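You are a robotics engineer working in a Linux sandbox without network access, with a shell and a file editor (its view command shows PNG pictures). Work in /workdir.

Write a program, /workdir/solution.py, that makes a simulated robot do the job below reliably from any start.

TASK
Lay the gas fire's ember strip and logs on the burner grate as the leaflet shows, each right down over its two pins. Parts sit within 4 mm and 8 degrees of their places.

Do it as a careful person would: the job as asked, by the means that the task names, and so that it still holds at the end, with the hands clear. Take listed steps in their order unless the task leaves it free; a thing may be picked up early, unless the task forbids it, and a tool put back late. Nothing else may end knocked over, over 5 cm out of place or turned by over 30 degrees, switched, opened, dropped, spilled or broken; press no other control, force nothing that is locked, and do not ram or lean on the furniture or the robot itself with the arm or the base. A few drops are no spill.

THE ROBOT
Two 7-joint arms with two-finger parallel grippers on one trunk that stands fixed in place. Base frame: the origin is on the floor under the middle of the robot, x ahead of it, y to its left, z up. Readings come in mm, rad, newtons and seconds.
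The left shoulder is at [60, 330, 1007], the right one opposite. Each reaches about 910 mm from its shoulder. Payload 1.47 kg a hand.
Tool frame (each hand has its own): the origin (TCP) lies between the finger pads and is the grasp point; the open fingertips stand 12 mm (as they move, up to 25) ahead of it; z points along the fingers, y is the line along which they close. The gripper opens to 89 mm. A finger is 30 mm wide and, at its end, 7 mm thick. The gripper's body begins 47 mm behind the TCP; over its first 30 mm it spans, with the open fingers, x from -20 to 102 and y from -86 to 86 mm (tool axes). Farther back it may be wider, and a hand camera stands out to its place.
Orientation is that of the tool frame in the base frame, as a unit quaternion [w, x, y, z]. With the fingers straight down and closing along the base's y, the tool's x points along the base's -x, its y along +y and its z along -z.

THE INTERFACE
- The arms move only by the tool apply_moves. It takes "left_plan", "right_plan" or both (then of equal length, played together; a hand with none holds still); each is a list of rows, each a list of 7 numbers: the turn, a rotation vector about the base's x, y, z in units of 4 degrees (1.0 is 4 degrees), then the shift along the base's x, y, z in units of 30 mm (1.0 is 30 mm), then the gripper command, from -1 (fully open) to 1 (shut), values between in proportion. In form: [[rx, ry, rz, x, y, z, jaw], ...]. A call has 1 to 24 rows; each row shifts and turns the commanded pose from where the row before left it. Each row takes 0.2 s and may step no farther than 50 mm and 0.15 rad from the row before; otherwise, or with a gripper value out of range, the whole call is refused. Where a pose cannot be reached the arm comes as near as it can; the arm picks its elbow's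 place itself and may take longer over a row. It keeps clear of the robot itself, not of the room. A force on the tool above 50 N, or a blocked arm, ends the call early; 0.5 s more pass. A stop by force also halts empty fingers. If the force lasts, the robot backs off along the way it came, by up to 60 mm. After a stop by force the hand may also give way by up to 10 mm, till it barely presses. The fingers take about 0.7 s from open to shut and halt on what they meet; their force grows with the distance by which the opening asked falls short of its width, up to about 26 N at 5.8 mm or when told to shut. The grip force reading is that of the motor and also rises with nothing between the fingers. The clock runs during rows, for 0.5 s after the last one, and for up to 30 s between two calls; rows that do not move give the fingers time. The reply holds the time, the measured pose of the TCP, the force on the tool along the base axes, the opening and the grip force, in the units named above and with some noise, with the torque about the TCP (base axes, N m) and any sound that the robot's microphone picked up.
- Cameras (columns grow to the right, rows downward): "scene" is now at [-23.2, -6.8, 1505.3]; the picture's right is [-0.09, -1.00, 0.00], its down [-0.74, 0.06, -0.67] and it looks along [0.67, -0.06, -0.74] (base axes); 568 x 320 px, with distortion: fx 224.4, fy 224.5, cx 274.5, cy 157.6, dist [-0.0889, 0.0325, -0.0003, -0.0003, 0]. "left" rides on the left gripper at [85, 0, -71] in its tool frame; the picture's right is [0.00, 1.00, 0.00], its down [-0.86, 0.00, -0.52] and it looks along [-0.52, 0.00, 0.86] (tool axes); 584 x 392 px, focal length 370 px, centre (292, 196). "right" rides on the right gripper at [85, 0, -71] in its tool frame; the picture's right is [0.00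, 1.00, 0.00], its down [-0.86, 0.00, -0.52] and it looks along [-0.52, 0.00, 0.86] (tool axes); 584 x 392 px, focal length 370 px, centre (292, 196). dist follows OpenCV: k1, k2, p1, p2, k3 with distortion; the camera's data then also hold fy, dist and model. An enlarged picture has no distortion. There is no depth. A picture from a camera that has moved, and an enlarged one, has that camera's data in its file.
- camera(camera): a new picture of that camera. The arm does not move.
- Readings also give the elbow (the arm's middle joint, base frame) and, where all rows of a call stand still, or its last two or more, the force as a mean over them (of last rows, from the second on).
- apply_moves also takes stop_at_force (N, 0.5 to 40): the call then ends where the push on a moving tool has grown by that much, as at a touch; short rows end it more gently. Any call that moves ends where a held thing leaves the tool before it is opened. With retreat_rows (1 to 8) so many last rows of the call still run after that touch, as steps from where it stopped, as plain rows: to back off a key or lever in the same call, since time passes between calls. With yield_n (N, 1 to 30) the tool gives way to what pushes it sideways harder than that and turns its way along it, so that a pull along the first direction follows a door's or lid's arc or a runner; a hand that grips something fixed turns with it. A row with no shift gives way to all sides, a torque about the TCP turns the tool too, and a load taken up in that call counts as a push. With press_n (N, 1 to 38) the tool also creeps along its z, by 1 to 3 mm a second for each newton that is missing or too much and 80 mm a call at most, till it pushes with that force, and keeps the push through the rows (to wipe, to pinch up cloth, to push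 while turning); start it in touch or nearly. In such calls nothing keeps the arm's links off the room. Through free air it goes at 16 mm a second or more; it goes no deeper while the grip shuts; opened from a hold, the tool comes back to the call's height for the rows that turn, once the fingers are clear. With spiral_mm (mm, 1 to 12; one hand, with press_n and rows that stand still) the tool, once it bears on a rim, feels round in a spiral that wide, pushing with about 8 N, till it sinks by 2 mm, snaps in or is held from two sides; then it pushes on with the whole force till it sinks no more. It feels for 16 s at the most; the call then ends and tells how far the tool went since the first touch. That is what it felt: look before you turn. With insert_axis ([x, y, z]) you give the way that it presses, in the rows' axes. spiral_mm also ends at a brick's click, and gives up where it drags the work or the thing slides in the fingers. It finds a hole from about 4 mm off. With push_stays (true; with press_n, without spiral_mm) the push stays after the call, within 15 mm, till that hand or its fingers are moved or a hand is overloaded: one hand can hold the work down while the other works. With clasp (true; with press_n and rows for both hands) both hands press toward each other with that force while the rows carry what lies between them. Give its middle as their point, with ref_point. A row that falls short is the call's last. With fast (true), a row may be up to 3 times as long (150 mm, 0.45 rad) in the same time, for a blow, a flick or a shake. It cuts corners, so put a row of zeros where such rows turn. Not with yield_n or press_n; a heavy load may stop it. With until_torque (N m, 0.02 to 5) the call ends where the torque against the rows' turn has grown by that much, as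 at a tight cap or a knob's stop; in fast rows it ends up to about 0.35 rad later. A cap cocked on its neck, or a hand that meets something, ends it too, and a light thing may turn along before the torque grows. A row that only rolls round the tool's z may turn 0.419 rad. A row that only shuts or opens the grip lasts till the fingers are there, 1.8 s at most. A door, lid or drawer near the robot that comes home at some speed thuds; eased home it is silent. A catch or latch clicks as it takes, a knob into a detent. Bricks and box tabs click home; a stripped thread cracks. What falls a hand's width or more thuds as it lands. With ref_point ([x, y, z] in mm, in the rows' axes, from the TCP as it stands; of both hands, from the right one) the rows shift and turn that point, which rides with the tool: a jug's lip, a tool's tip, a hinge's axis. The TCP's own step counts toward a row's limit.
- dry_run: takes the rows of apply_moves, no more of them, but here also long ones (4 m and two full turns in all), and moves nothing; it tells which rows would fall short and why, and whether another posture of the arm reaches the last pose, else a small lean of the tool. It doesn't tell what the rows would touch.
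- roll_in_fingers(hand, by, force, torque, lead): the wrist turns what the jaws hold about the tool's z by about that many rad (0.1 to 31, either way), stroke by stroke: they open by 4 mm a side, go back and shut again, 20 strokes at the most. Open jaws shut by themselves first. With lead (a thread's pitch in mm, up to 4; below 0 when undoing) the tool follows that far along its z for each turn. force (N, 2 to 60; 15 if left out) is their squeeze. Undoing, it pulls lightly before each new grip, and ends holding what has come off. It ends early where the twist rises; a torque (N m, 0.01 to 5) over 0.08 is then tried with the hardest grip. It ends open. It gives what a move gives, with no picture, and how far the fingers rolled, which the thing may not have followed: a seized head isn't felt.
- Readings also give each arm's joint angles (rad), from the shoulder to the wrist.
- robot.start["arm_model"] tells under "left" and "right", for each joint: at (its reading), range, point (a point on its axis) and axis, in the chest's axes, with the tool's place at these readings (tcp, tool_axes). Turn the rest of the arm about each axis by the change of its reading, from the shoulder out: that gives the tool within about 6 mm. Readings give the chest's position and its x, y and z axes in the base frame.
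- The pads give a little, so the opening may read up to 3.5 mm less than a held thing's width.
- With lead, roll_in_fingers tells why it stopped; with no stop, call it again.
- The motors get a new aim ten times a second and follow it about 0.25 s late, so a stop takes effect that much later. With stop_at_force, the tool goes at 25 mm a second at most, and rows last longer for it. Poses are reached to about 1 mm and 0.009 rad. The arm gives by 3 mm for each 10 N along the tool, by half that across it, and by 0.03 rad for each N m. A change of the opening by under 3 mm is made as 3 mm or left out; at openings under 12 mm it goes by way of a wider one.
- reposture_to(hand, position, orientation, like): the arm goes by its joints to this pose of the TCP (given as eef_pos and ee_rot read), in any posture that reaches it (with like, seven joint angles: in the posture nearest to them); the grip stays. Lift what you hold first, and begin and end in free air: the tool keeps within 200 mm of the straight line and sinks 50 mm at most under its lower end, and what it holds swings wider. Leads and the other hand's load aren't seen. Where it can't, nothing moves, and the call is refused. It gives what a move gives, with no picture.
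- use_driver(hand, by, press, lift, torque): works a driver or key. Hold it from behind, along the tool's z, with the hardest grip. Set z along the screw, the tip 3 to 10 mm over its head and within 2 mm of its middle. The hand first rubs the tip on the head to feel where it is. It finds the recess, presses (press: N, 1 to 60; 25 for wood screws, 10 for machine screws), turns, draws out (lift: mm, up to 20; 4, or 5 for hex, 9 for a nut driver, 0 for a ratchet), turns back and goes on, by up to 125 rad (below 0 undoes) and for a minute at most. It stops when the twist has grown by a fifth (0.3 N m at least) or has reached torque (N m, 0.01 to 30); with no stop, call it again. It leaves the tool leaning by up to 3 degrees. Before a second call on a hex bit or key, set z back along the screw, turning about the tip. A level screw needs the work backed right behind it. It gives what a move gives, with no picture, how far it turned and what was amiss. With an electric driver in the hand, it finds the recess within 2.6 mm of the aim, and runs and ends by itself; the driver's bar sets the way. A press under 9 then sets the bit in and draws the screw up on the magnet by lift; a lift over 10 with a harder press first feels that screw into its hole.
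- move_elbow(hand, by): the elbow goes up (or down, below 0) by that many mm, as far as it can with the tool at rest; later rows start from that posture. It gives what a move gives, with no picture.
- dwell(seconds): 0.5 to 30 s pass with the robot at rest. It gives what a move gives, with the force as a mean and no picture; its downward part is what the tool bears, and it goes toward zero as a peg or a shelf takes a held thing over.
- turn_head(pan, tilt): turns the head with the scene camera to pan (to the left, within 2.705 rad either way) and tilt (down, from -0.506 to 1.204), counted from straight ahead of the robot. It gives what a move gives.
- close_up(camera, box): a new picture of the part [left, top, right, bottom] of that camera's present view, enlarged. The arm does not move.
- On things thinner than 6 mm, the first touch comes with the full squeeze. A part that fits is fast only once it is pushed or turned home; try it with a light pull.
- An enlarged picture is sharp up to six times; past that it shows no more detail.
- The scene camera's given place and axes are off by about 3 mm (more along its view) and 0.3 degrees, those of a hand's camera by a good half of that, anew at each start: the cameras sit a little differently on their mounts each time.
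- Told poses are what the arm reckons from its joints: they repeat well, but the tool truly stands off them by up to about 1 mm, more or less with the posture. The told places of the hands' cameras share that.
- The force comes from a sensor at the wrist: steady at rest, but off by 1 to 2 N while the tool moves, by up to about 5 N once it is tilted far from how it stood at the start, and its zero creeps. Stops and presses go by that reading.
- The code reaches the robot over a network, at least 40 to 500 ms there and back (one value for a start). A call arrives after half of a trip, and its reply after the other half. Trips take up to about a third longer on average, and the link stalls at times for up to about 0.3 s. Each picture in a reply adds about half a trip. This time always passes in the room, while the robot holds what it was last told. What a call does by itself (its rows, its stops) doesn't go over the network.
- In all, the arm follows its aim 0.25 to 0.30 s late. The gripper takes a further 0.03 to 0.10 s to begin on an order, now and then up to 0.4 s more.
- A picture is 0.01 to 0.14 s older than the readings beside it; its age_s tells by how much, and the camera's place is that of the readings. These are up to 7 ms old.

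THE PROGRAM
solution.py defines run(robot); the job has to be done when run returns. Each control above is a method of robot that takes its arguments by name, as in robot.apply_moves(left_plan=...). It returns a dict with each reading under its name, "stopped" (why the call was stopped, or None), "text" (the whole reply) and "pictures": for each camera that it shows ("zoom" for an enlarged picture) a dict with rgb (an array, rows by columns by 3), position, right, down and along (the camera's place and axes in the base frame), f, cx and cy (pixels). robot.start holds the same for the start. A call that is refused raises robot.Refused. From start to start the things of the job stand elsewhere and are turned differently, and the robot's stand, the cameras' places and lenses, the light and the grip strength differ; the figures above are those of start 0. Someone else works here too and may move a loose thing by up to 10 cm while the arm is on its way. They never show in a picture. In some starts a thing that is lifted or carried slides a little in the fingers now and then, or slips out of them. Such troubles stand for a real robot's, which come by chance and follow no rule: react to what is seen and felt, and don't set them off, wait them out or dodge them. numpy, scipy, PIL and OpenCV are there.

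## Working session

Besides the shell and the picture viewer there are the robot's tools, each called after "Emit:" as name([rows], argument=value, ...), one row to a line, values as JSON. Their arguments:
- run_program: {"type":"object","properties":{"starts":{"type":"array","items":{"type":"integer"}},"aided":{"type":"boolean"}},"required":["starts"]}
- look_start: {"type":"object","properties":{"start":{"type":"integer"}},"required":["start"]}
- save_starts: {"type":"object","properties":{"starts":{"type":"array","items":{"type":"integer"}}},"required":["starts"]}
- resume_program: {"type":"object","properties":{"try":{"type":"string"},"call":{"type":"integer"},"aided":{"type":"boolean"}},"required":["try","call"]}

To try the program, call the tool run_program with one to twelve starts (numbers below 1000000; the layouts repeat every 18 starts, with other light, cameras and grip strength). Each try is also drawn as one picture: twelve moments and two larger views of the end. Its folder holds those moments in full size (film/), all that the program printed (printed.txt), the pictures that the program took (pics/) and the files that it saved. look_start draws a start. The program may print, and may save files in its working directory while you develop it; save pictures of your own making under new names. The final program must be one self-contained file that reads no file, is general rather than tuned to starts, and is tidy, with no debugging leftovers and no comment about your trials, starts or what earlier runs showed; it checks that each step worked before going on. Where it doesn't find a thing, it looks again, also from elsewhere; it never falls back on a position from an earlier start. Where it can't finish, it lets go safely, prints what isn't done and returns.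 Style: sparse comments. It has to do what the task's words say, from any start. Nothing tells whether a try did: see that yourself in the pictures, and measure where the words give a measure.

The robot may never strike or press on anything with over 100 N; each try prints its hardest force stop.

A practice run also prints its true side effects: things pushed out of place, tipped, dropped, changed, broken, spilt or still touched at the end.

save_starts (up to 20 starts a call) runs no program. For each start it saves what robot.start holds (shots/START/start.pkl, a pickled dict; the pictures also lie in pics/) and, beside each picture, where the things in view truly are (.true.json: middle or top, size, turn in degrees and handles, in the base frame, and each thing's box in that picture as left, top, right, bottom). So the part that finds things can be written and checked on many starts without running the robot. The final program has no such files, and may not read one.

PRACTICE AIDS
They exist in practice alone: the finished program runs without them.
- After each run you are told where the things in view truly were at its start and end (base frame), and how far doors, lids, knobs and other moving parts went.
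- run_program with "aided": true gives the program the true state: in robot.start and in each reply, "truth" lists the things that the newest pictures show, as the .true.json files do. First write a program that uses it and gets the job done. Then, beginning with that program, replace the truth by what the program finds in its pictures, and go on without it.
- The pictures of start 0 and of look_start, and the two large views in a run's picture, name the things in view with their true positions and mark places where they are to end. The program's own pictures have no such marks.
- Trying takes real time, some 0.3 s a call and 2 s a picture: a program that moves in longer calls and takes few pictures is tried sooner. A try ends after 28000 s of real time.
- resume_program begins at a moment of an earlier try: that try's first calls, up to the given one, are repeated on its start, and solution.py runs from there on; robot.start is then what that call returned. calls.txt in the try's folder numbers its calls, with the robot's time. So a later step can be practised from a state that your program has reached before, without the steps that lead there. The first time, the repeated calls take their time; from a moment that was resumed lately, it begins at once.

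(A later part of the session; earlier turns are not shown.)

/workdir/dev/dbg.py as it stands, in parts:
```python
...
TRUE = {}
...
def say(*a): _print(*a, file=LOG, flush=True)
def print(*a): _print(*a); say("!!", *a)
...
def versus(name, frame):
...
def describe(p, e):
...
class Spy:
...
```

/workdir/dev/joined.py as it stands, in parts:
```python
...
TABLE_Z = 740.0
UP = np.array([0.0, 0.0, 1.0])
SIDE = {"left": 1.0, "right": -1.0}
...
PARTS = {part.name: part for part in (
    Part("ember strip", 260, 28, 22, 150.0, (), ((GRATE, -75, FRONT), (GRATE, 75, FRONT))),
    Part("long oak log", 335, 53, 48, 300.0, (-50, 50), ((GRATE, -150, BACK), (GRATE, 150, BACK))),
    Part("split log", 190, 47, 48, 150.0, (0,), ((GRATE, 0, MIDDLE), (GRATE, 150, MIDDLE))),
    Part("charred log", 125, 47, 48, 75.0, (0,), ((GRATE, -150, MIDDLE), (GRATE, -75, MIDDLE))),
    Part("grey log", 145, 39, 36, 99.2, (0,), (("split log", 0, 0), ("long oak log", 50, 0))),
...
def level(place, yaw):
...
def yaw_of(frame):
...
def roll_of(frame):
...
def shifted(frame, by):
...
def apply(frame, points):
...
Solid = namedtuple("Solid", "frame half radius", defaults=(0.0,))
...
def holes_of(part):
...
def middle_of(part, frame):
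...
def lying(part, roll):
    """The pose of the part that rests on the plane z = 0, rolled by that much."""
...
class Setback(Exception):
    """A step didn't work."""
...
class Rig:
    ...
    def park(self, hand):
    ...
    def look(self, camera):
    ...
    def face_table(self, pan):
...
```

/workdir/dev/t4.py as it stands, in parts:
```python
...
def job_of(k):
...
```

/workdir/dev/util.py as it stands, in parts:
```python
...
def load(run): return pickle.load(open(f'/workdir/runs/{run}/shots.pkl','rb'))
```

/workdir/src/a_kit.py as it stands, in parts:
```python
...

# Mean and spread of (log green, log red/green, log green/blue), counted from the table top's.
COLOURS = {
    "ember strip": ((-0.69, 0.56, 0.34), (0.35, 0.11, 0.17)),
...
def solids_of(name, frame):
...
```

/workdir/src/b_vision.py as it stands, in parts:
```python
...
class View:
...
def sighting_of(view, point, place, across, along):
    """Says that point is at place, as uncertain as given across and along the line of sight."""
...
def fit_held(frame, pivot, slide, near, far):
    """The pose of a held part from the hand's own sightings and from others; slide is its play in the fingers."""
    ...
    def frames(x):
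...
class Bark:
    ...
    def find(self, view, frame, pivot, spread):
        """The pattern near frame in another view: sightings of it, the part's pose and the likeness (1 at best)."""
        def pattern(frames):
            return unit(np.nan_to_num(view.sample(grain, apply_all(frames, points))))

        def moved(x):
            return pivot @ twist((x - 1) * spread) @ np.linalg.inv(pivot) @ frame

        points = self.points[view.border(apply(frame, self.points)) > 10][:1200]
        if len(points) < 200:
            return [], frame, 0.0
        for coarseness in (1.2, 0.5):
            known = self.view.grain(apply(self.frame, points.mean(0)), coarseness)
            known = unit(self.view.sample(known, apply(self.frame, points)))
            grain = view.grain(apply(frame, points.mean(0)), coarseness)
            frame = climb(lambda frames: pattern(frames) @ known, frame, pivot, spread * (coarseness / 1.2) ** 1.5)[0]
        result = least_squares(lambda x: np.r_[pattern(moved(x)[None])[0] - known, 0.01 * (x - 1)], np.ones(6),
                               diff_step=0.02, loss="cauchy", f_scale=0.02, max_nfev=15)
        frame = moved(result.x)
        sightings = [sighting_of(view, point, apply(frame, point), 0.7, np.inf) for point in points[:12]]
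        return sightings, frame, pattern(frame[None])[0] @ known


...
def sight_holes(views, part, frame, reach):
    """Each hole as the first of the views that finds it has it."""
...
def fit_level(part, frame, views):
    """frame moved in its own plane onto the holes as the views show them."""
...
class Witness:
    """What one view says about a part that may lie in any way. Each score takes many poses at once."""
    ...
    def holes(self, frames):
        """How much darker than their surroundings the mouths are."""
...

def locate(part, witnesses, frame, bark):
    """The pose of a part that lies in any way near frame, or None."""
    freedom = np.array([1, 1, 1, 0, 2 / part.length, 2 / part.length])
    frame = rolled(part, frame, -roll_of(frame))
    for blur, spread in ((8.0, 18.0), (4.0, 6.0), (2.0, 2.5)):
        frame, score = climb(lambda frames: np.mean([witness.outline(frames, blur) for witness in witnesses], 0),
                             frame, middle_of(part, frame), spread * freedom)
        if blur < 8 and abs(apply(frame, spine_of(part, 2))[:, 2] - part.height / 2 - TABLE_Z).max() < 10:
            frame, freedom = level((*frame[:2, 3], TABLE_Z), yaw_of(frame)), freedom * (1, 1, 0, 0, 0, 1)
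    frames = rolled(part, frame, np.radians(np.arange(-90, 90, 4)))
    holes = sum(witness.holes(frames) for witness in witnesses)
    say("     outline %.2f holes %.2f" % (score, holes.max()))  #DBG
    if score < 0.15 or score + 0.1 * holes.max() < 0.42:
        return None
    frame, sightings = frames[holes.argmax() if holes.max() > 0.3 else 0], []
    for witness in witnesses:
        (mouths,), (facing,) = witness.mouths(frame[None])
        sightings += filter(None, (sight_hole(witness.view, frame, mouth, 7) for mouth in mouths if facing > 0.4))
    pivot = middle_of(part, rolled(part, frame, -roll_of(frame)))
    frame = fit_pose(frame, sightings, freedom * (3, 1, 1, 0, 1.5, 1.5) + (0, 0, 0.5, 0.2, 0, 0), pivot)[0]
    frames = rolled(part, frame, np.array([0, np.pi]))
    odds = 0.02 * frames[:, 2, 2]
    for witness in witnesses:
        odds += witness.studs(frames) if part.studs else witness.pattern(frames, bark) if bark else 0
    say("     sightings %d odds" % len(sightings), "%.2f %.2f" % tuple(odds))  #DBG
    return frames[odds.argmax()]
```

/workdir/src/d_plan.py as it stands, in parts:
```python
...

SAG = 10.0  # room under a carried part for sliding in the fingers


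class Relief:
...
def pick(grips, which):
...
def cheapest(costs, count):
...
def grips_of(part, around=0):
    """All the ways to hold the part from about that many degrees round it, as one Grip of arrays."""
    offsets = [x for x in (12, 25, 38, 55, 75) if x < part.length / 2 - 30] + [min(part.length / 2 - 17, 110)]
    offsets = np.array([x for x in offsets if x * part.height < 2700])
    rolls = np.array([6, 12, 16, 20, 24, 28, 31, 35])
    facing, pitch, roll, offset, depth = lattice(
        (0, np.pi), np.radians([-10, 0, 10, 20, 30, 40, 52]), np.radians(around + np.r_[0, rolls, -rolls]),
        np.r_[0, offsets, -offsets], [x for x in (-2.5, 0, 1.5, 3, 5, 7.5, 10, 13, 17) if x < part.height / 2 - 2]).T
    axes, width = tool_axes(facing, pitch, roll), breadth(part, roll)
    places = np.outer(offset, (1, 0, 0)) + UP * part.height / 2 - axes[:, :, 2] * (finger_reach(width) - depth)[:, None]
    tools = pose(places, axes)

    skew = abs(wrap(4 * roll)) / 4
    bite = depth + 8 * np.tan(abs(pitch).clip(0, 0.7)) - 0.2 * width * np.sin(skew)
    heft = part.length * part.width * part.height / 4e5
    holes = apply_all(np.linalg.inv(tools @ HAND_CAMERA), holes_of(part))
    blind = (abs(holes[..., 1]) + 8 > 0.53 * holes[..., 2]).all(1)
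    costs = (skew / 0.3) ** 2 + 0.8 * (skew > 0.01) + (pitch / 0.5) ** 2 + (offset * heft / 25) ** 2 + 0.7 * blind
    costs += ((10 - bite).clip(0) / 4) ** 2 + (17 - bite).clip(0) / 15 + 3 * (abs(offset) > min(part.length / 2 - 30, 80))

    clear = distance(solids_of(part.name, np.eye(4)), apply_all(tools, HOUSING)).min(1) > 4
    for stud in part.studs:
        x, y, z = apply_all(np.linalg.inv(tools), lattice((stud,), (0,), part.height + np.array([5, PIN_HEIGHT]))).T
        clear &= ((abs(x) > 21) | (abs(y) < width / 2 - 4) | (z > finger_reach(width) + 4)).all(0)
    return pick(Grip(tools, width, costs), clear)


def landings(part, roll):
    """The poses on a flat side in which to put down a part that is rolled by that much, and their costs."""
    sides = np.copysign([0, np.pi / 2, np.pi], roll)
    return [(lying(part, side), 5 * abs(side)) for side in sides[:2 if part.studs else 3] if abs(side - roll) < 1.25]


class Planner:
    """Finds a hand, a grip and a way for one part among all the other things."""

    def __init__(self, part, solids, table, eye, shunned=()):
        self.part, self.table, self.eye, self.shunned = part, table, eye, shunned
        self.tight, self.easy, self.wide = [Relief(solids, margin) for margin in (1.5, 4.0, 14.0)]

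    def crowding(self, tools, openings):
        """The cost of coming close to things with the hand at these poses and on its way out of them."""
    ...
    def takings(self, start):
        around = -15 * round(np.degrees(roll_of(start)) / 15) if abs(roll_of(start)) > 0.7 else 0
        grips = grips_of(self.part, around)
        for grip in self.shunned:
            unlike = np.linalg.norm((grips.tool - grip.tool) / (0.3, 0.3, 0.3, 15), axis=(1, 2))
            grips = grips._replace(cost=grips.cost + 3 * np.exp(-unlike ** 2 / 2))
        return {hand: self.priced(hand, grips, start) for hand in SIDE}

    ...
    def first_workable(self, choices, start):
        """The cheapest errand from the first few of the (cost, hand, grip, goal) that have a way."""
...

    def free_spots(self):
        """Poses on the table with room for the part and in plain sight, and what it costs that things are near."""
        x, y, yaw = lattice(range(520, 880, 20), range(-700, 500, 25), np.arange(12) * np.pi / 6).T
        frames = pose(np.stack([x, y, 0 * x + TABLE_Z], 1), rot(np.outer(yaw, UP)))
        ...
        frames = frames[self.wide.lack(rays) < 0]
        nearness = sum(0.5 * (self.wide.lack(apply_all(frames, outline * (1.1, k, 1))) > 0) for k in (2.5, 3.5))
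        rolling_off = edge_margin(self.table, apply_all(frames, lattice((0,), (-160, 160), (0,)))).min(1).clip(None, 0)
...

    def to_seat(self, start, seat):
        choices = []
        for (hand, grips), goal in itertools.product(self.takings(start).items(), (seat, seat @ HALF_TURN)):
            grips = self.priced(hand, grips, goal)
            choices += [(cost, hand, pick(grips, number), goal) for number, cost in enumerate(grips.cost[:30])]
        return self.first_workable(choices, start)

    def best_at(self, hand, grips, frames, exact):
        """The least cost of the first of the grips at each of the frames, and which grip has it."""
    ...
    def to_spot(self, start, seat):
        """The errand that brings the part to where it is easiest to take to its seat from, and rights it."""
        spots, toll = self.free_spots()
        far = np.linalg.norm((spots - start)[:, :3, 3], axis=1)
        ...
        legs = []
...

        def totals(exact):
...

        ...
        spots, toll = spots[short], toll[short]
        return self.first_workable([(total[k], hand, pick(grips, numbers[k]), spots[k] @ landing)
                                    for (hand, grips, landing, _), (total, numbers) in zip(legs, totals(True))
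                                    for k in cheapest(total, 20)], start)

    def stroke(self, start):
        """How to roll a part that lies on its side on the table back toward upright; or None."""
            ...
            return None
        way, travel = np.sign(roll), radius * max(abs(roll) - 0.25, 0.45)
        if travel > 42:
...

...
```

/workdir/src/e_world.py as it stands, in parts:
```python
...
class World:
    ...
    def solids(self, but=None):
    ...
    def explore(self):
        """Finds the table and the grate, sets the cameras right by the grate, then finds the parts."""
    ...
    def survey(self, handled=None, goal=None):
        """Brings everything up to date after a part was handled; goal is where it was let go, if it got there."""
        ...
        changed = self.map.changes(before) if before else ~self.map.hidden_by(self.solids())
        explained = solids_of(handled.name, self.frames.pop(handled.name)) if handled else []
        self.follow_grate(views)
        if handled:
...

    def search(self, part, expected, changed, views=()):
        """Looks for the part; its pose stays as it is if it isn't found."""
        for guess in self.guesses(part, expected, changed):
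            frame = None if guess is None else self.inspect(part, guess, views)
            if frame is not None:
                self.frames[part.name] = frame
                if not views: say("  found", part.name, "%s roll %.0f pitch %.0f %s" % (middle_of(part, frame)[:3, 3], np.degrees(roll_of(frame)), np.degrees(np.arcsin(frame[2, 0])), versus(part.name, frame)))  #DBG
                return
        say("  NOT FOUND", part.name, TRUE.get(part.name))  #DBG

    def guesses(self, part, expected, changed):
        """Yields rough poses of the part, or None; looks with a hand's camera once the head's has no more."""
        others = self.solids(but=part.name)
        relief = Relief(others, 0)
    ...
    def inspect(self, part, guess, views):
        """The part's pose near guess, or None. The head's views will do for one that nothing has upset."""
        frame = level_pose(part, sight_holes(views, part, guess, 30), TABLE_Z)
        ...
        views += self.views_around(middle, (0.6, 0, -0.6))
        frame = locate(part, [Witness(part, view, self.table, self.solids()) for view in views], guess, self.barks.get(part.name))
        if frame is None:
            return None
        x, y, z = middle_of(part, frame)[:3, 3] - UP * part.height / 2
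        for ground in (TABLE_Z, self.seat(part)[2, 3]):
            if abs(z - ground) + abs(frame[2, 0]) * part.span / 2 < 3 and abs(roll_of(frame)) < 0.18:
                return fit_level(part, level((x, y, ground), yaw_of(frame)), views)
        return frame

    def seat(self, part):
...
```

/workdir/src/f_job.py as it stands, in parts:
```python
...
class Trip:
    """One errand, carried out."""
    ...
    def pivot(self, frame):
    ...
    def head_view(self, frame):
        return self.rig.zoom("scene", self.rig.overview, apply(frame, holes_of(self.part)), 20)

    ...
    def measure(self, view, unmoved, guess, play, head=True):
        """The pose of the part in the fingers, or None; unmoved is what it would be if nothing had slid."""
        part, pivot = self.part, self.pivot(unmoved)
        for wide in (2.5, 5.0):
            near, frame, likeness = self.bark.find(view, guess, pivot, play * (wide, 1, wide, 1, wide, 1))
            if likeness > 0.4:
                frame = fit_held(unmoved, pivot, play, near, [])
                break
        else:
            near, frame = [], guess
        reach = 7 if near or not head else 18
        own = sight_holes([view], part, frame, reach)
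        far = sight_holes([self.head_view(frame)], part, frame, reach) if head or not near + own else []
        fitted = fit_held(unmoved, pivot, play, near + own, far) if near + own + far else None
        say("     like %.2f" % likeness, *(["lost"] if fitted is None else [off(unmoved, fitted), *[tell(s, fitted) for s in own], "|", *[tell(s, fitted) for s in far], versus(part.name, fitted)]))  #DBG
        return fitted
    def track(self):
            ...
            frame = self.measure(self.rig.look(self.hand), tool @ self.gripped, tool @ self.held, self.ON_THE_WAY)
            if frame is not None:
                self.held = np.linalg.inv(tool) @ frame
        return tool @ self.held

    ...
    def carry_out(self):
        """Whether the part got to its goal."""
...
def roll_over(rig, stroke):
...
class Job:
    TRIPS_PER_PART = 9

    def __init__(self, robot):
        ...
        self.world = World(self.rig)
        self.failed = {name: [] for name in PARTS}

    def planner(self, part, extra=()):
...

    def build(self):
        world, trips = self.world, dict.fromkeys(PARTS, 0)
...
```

View /workdir/pics/m.png

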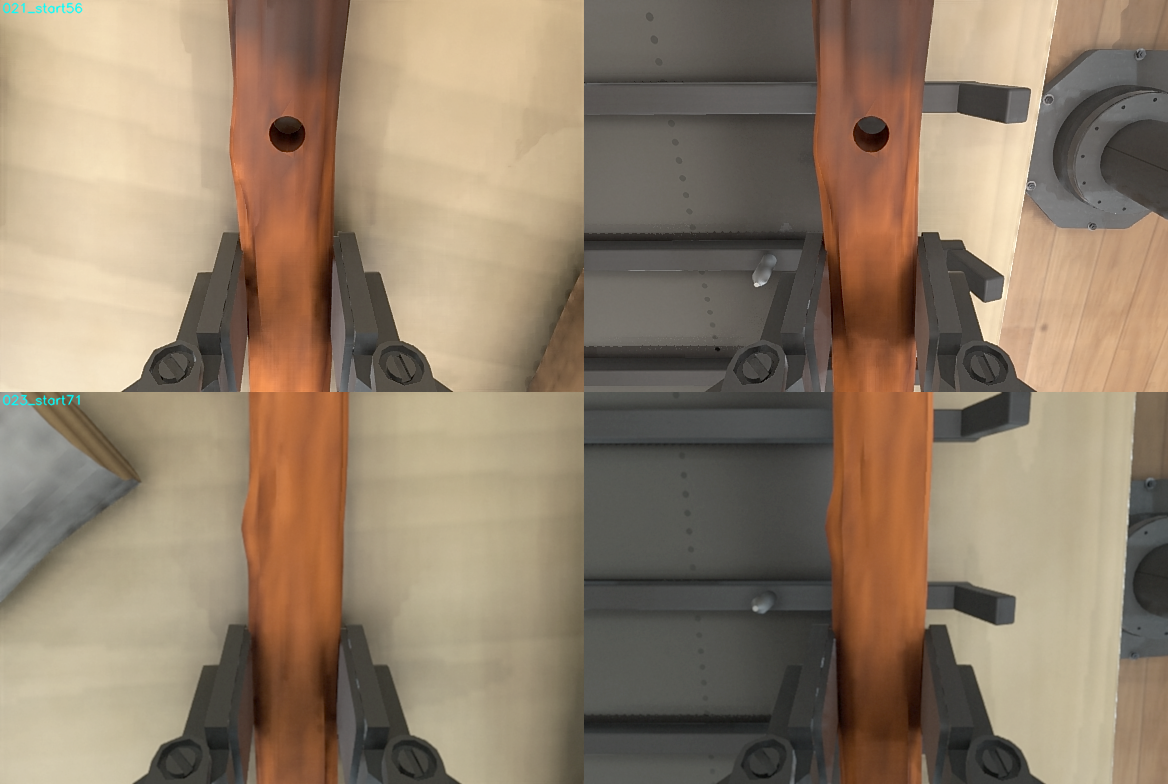

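```bash
cd /workdir; python3 - <<'E'
p='src/b_vision.py'; s=open(p).read()
s=s.replace('''        sightings = [sighting_of(view, point, apply(frame, point), 0.7, np.inf) for point in points[:12]]
        return sightings, frame, pattern(frame[None])[0] @ known
''','''        likeness = pattern(frame[None])[0] @ known
        doubt = 0.7 * np.exp(10 * max(0, 0.75 - likeness))
        return [sighting_of(view, point, apply(frame, point), doubt, np.inf) for point in points[:12]], frame, likeness
''')
s=s.replace('''def locate(part, witnesses, frame, bark):
    """The pose of a part that lies in any way near frame, or None."""''','''def locate(part, witnesses, frame, bark):
    """The pose of a part that lies in any way near frame, and how clearly it is seen there (1 is enough)."""''')
s=s.replace('''    if score < 0.15 or score + 0.1 * holes.max() < 0.42:
        return None
''','''    clarity = min(score / 0.15, (score + 0.1 * holes.max()) / 0.42)
''')
s=s.replace("    return frames[odds.argmax()]\n","    return frames[odds.argmax()], clarity\n")
open(p,'w').write(s)

p='src/e_world.py'; s=open(p).read()
a=s.index('    def search(self'); b=s.index('    def guesses(self')
s=s[:a]+'''    def search(self, part, expected, changed, views=()):
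        """Looks for the part; its pose stays as it is if it isn't found."""
        best = 0.7
        for guess in self.guesses(part, expected, changed):
            frame, clarity = (None, 0.0) if guess is None else self.inspect(part, guess, views)
            if clarity > best:
                self.frames[part.name], best = frame, clarity
                if not views: say("  found", part.name, "%s roll %.0f pitch %.0f clarity %.1f %s" % (middle_of(part, frame)[:3, 3], np.degrees(roll_of(frame)), np.degrees(np.arcsin(frame[2, 0])), clarity, versus(part.name, frame)))  #DBG
            if best >= 1:
                return
        say("  NOT FOUND", best, part.name, TRUE.get(part.name))  #DBG

'''+s[b:]
s=s.replace('''        """The part's pose near guess, or None. The head's views will do for one that nothing has upset."""''','''        """The part's pose near guess and how clearly it is seen. The views will do if nothing has upset it."""''')
s=s.replace('''        if frame is not None:
            return frame
        middle = middle_of(part, guess)''','''        if frame is not None:
            return frame, 1.0
        middle = middle_of(part, guess)''')
s=s.replace('''        frame = locate(part, [Witness(part, view, self.table, self.solids()) for view in views], guess, self.barks.get(part.name))
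        if frame is None:
            return None
''','''        witnesses = [Witness(part, view, self.table, self.solids()) for view in views]
        frame, clarity = locate(part, witnesses, guess, self.barks.get(part.name))
''')
s=s.replace('''                return fit_level(part, level((x, y, ground), yaw_of(frame)), views)
        return frame
''','''                frame = fit_level(part, level((x, y, ground), yaw_of(frame)), views)
        return frame, clarity
''')
open(p,'w').write(s)

p='src/f_job.py'; s=open(p).read()
a=s.index('        part, pivot = self.part, self.pivot(unmoved)'); b=s.index('        fitted = fit_held(unmoved')
s=s[:a]+'''        part, pivot = self.part, self.pivot(unmoved)
        matches = [self.bark.find(view, guess, pivot, play * (wide, 1, wide, 1, wide, 1)) for wide in (1, 2.5, 5)]
        near, frame, likeness = max(matches, key=lambda match: match[2])
        views, options = (view, self.head_view(guess)), []
        for pattern, place, reach, doubt in ((near, frame, 7, 0.0), ([], guess, 7, 0.5), ([], guess, 18, 1.2)):
            if likeness > 0.4 or not pattern:
                own, far = [sight_holes([one], part, place, reach) for one in views]
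                options.append((len(own + far) - doubt, pattern, own, far))
        _, near, own, far = max(options, key=lambda option: option[0])
        far = far if head or not near + own else []
'''+s[b:]
s=s.replace('say("     like %.2f" % likeness,','say("     like %.2f" % (likeness if near else -likeness),')
s=s.replace("apply(frame, holes_of(self.part)), 20)","apply(frame, holes_of(self.part)), 25)")
open(p,'w').write(s)
p='src/d_plan.py'; s=open(p).read()
s=s.replace("+ 0.7 * blind","+ 1.2 * blind")
open(p,'w').write(s)
E
cat > dev/e12.py <<'E'

def run(robot):
    global landings
    robot = Spy(robot); job = Job(robot); W = job.world; rig = job.rig
    old = pickle.load(open("/workdir/runs/023_start68/job.pkl", "rb"))
    for k in rig.mounts: rig.mounts[k][:] = old["mounts"][k]
    W.frames, W.table, W.leaflet = old["frames"], old["table"], [Solid(*s) for s in old["leaflet"]]
    for hand in SIDE: rig.park(hand)
    rig.face_table(-0.1); part = PARTS["ember strip"]
    for turn, drops in VARIANTS:
        rig.look("scene"); t = TRUE[part.name]; print(t["centre"], t.get("tilt"))
        if t.get("tilt", 0) < 160: break
        start = level((*t["centre"][:2], TABLE_Z), np.radians(t["yaw"])) @ lying(part, np.pi - .001)
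        landings = lambda part, roll: [(shifted(lying(part, s * (np.pi - turn)), d * UP), 3 * d) for s in (1, -1) for d in drops]
        planner = job.planner(part); e = planner.to_spot(start, W.seat(part))
        if e is None: print("none"); continue
        print(turn, describe(part, e), middle_of(part, e.goal)[2, 3]); Trip(rig, planner, e).carry_out()
    rig.look("scene"); t = TRUE[part.name]; print(t["centre"], t.get("tilt"))
_let = Trip.let_go
def _l(self):
    self.rig.look(self.hand); print("  before release", TRUE[self.part.name]["centre"], TRUE[self.part.name].get("tilt")); _let(self)
Trip.let_go = _l
VARIANTS = [(1.4, (0, 2, 4, 6)), (1.55, (2, 4, 6, 8)), (1.25, (0, 2, 4))]
E
python3 build.py dev/e12.py; sed -n '156,162p' runs/023_start68/calls.txt
```

```text
1695 lines
156 221.9 s apply_moves
157 221.9 s camera
158 223.0 s apply_moves
159 224.9 s reposture_to
160 234.8 s reposture_to
161 237.5 s apply_moves
162 238.5 s apply_moves
```

Emit:
resume_program(try="023_start68", call=110, aided=true)

```text
start 68: the program ran to its end; ended at 261 s after 46 calls; force stops 0; side effects: none; picture: runs/024_start68/film.png
truly, at the start (base frame, mm): burner grate middle [742.0, -118.0, 778.0], turned -6.0 degrees; ember strip middle [715.0, 241.0, 751.0], turned 4.0 degrees; long oak log middle [752.0, 129.0, 773.0], turned 12.0 degrees; charred log middle [593.0, -599.0, 773.0], turned -47.0 degrees; split log middle [626.0, -330.0, 773.0], turned -14.0 degrees; birch log middle [610.0, -425.0, 767.0], turned -5.0 degrees; grey log middle [750.0, 385.0, 767.0], turned 85.0 degrees; thin branch middle [903.0, -485.0, 753.0], turned -174.0 degrees
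truly, at the end (base frame, mm): 
[641.0, 200.0, 751.0] 180
1.4 left cost 28.1 f+1 o+0 p+0 r+152 d-3 to [654.6 265.6 760. ] -30 758.14588445677
  before release [661.0, 275.0, 757.0] 99
[668.0, 288.0, 752.0] 169
1.55 left cost 33.9 f+1 o+0 p+0 r+149 d-2 to [654.5 265.5 760.2] -30 760.0090815705314
  before release [659.0, 275.0, 759.0] 86
[668.0, 291.0, 751.0] 180
1.25 left cost 15.8 f+1 o+0 p+0 r+149 d-2 to [654.8 266.  757.7] -30 754.2341296153064
  before release [661.0, 275.0, 754.0] 105
[663.0, 279.0, 754.0] 125
```

```bash
cd /workdir; python3 - <<'E'
p='src/d_plan.py'; s=open(p).read()
a=s.index('def landings('); b=s.index('class Planner:')
s=s[:a]+'''def landings(part, roll):
    """The poses in which to put down a part that is rolled by that much, and their costs."""
    sides = np.copysign([0, np.pi / 2, np.pi - MOST_ROLL], roll)
    return [(lying(part, side), 5 * abs(side)) for side in sides if abs(side - roll) <= MOST_ROLL]


'''+s[b:]
s=s.replace('''SAG = 10.0  # room under a carried part for sliding in the fingers
''','''SAG = 10.0  # room under a carried part for sliding in the fingers
MOST_ROLL = 1.25  # by which one grip can roll a part and still set it right down
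''')
s=s.replace("if abs(roll_of(start)) > 0.7 else 0","if abs(roll_of(start)) > 0.3 else 0")
s=s.replace('''    def free_spots(self):''','''    def free_spots(self, shyness):''')
s=s.replace("nearness = sum(0.5 * (self","nearness = sum(shyness * (self")
s=s.replace("spots, toll = self.free_spots()","spots, toll = self.free_spots(0.5 if start[2, 2] > 0.5 else 2.5)")
s=s.replace('''        return self.first_workable([(total[k], hand, pick(grips, numbers[k]), spots[k] @ landing)
                                    for (hand, grips, landing, _), (total, numbers) in zip(legs, totals(True))
                                    for k in cheapest(total, 20)], start)
''','''        choices = []
        for (hand, grips, landing, _), (total, numbers) in zip(legs, totals(True)):
            for k in cheapest(total, 30):
                stranded = landing[2, 2] < 0.9 and not self.stroke(spots[k] @ landing)
                choices.append((total[k] + 10 * stranded, hand, pick(grips, numbers[k]), spots[k] @ landing))
        return self.first_workable(choices, start)
''')
s=s.replace('''        way, travel = np.sign(roll)''','''        if abs(roll) > 2.6 and part.height < 0.8 * part.width:  # on so flat a back it only slides
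            return None
        way, travel = np.sign(roll)''')
open(p,'w').write(s)

p='src/a_kit.py'; s=open(p).read()
s=s.replace('''
# Mean and spread of''','''STEPS = (("ember strip", "long oak log"), ("split log", "charred log"), ("grey log", "birch log"), ("thin branch",))

# Mean and spread of''')
open(p,'w').write(s)

p='src/f_job.py'; s=open(p).read()
a=s.index('    def build(self):'); b=s.index('def run(robot):')
s=s[:a]+'''    def due(self):
        """What is still to be laid in the leaflet's first unfinished step."""
        left = ([PARTS[name] for name in step if name not in self.world.laid] for step in STEPS)
        return next(filter(None, left), [])

    def advance(self, part):
        """Does one thing toward laying the part and looks what came of it; whether there was anything to do."""
        if part.name not in self.world.frames or self.trips[part.name] == self.TRIPS_PER_PART:
            return False
        planner, errand = next((option for option in self.options(part) if option[1]), (None, None))
        if errand is None:
            return False
        self.trips[part.name] += 1
        goal = None
        say(planner.part.name, "stroke " + errand.hand if isinstance(errand, Stroke) else describe(planner.part, errand))  #DBG
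        if isinstance(errand, Stroke):
            roll_over(self.rig, errand)
        elif Trip(self.rig, planner, errand).carry_out():
            goal = errand.goal
        else:
            self.failed[planner.part.name].append(errand.grip)
        self.world.survey(planner.part, goal)
        return True

    def build(self):
        self.world.explore()
        stalled = False
        while due := self.due():
            if any(self.advance(part) for part in due):
                stalled = False
            elif stalled:
                found = due[0].name in self.world.frames
                raise Setback(f"the {due[0].name} " + ("could not be laid" if found else "is not to be found"))
            else:
                stalled = True
                for part in due:
                    self.world.survey(part)


'''+s[b:]
s=s.replace('''        self.failed = {name: [] for name in PARTS}
''','''        self.trips = dict.fromkeys(PARTS, 0)
        self.failed = {name: [] for name in PARTS}
''')
s=s.replace("TRIPS_PER_PART = 9","TRIPS_PER_PART = 12")
open(p,'w').write(s)
p='src/e_world.py'; s=open(p).read()
s=s.replace('''        explained = solids_of(handled.name, self.frames.pop(handled.name)) if handled else []
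''','''        known = handled and handled.name in self.frames
        explained = solids_of(handled.name, self.frames.pop(handled.name)) if known else []
''')
open(p,'w').write(s)
E
cat > dev/t15.py <<'E'
from t4 import *
def job_from(run):
    J,W=job_of(0); old=pickle.load(open(f'runs/{run}/job.pkl','rb')); W.frames,W.table,W.laid=old['frames'],old['table'],old['laid']; W.leaflet=[Solid(*s) for s in old['leaflet']]; return J,W
def play(J,W,part,n=6,quiet=False):
    for k in range(n):
        P,e=next((o for o in J.options(part) if o[1]),(None,None))
        if e is None:
            if not quiet: print('  NONE')
            return -1
        if isinstance(e,Stroke):
            f=W.frames[part.name]; r=roll_of(f); d=(e.last-e.first)[:3,3]/2; left=abs(r)-np.linalg.norm(d)/(0.26*(part.width+part.height))
            W.frames[part.name]=level((*(middle_of(part,f)[:3,3]+d*1.1)[:2],740),yaw_of(f))@lying(part,np.sign(r)*np.pi/2*(left>1))
            if not quiet: print('  stroke')
            continue
        if not quiet: print('  ',P.part.name,describe(P.part,e),'roll %.0f'%np.degrees(roll_of(e.goal)))
        W.frames[P.part.name]=e.goal
        if middle_of(P.part,e.goal)[2,3]>790: return k+1
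    return -2
if __name__=='__main__':
    J,W=job_from('023_start69'); play(J,W,PARTS['charred log'])
    J,W=job_from('023_start68'); play(J,W,PARTS['ember strip'])
    for sg in (1,-1):
        J,W=job_from('023_start67'); p=PARTS['ember strip']; W.frames[p.name]=level((722,7,740),np.radians(-2))@lying(p,sg*1.97); print(); play(J,W,p)
E
python3 dev/t15.py
```

```text
   charred log right cost 17.4 f+1 o+25 p-10 r+69 d5 to [ 620.  -449.   763.5] 0 roll -90
  stroke
   charred log right cost 3.3 f+1 o-0 p-10 r-0 d7 to [638.79 -27.49 790.  ] 88 roll 0
   ember strip right cost 26.5 f+1 o-75 p-0 r-149 d-3 to [629.56 300.   757.7 ] 90 roll 108
  stroke
   ember strip left cost 5.3 f-1 o+75 p+20 r+0 d3 to [ 722.35 -181.53  790.  ] 174 roll 0

   long oak log left cost 9.2 f+1 o+0 p-0 r-24 d7 to [700. 100. 740.] 0 roll 0
  stroke
   ember strip right cost 3.3 f+1 o+25 p+20 r+0 d5 to [ 741.6  -113.21  790.  ] 5 roll 0

   long oak log left cost 9.2 f+1 o+0 p-0 r-24 d7 to [700. 100. 740.] 0 roll 0
  stroke
   ember strip right cost 3.8 f+1 o-12 p+10 r+0 d7 to [ 741.6  -113.21  790.  ] 5 roll 0
```

```bash
cd /workdir && python3 build.py && wc -l solution.py src/*.py && cat build.py
```

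```text
1692 lines
  1692 solution.py
   209 src/a_kit.py
   517 src/b_vision.py
   172 src/c_rig.py
   271 src/d_plan.py
   191 src/e_world.py
   279 src/f_job.py
  3331 total
import glob,sys
s=''.join(open(f).read() for f in sorted(glob.glob('/workdir/src/*.py')))
if sys.argv[1:]==['final']: s=''.join(l for l in s.splitlines(True) if '#DBG' not in l)
else: s+=open('/workdir/dev/dbg.py').read()+''.join(open(f).read() for f in sys.argv[1:])
compile(s,'solution.py','exec'); open('/workdir/solution.py','w').write(s); print(len(s.splitlines()),'lines')
```

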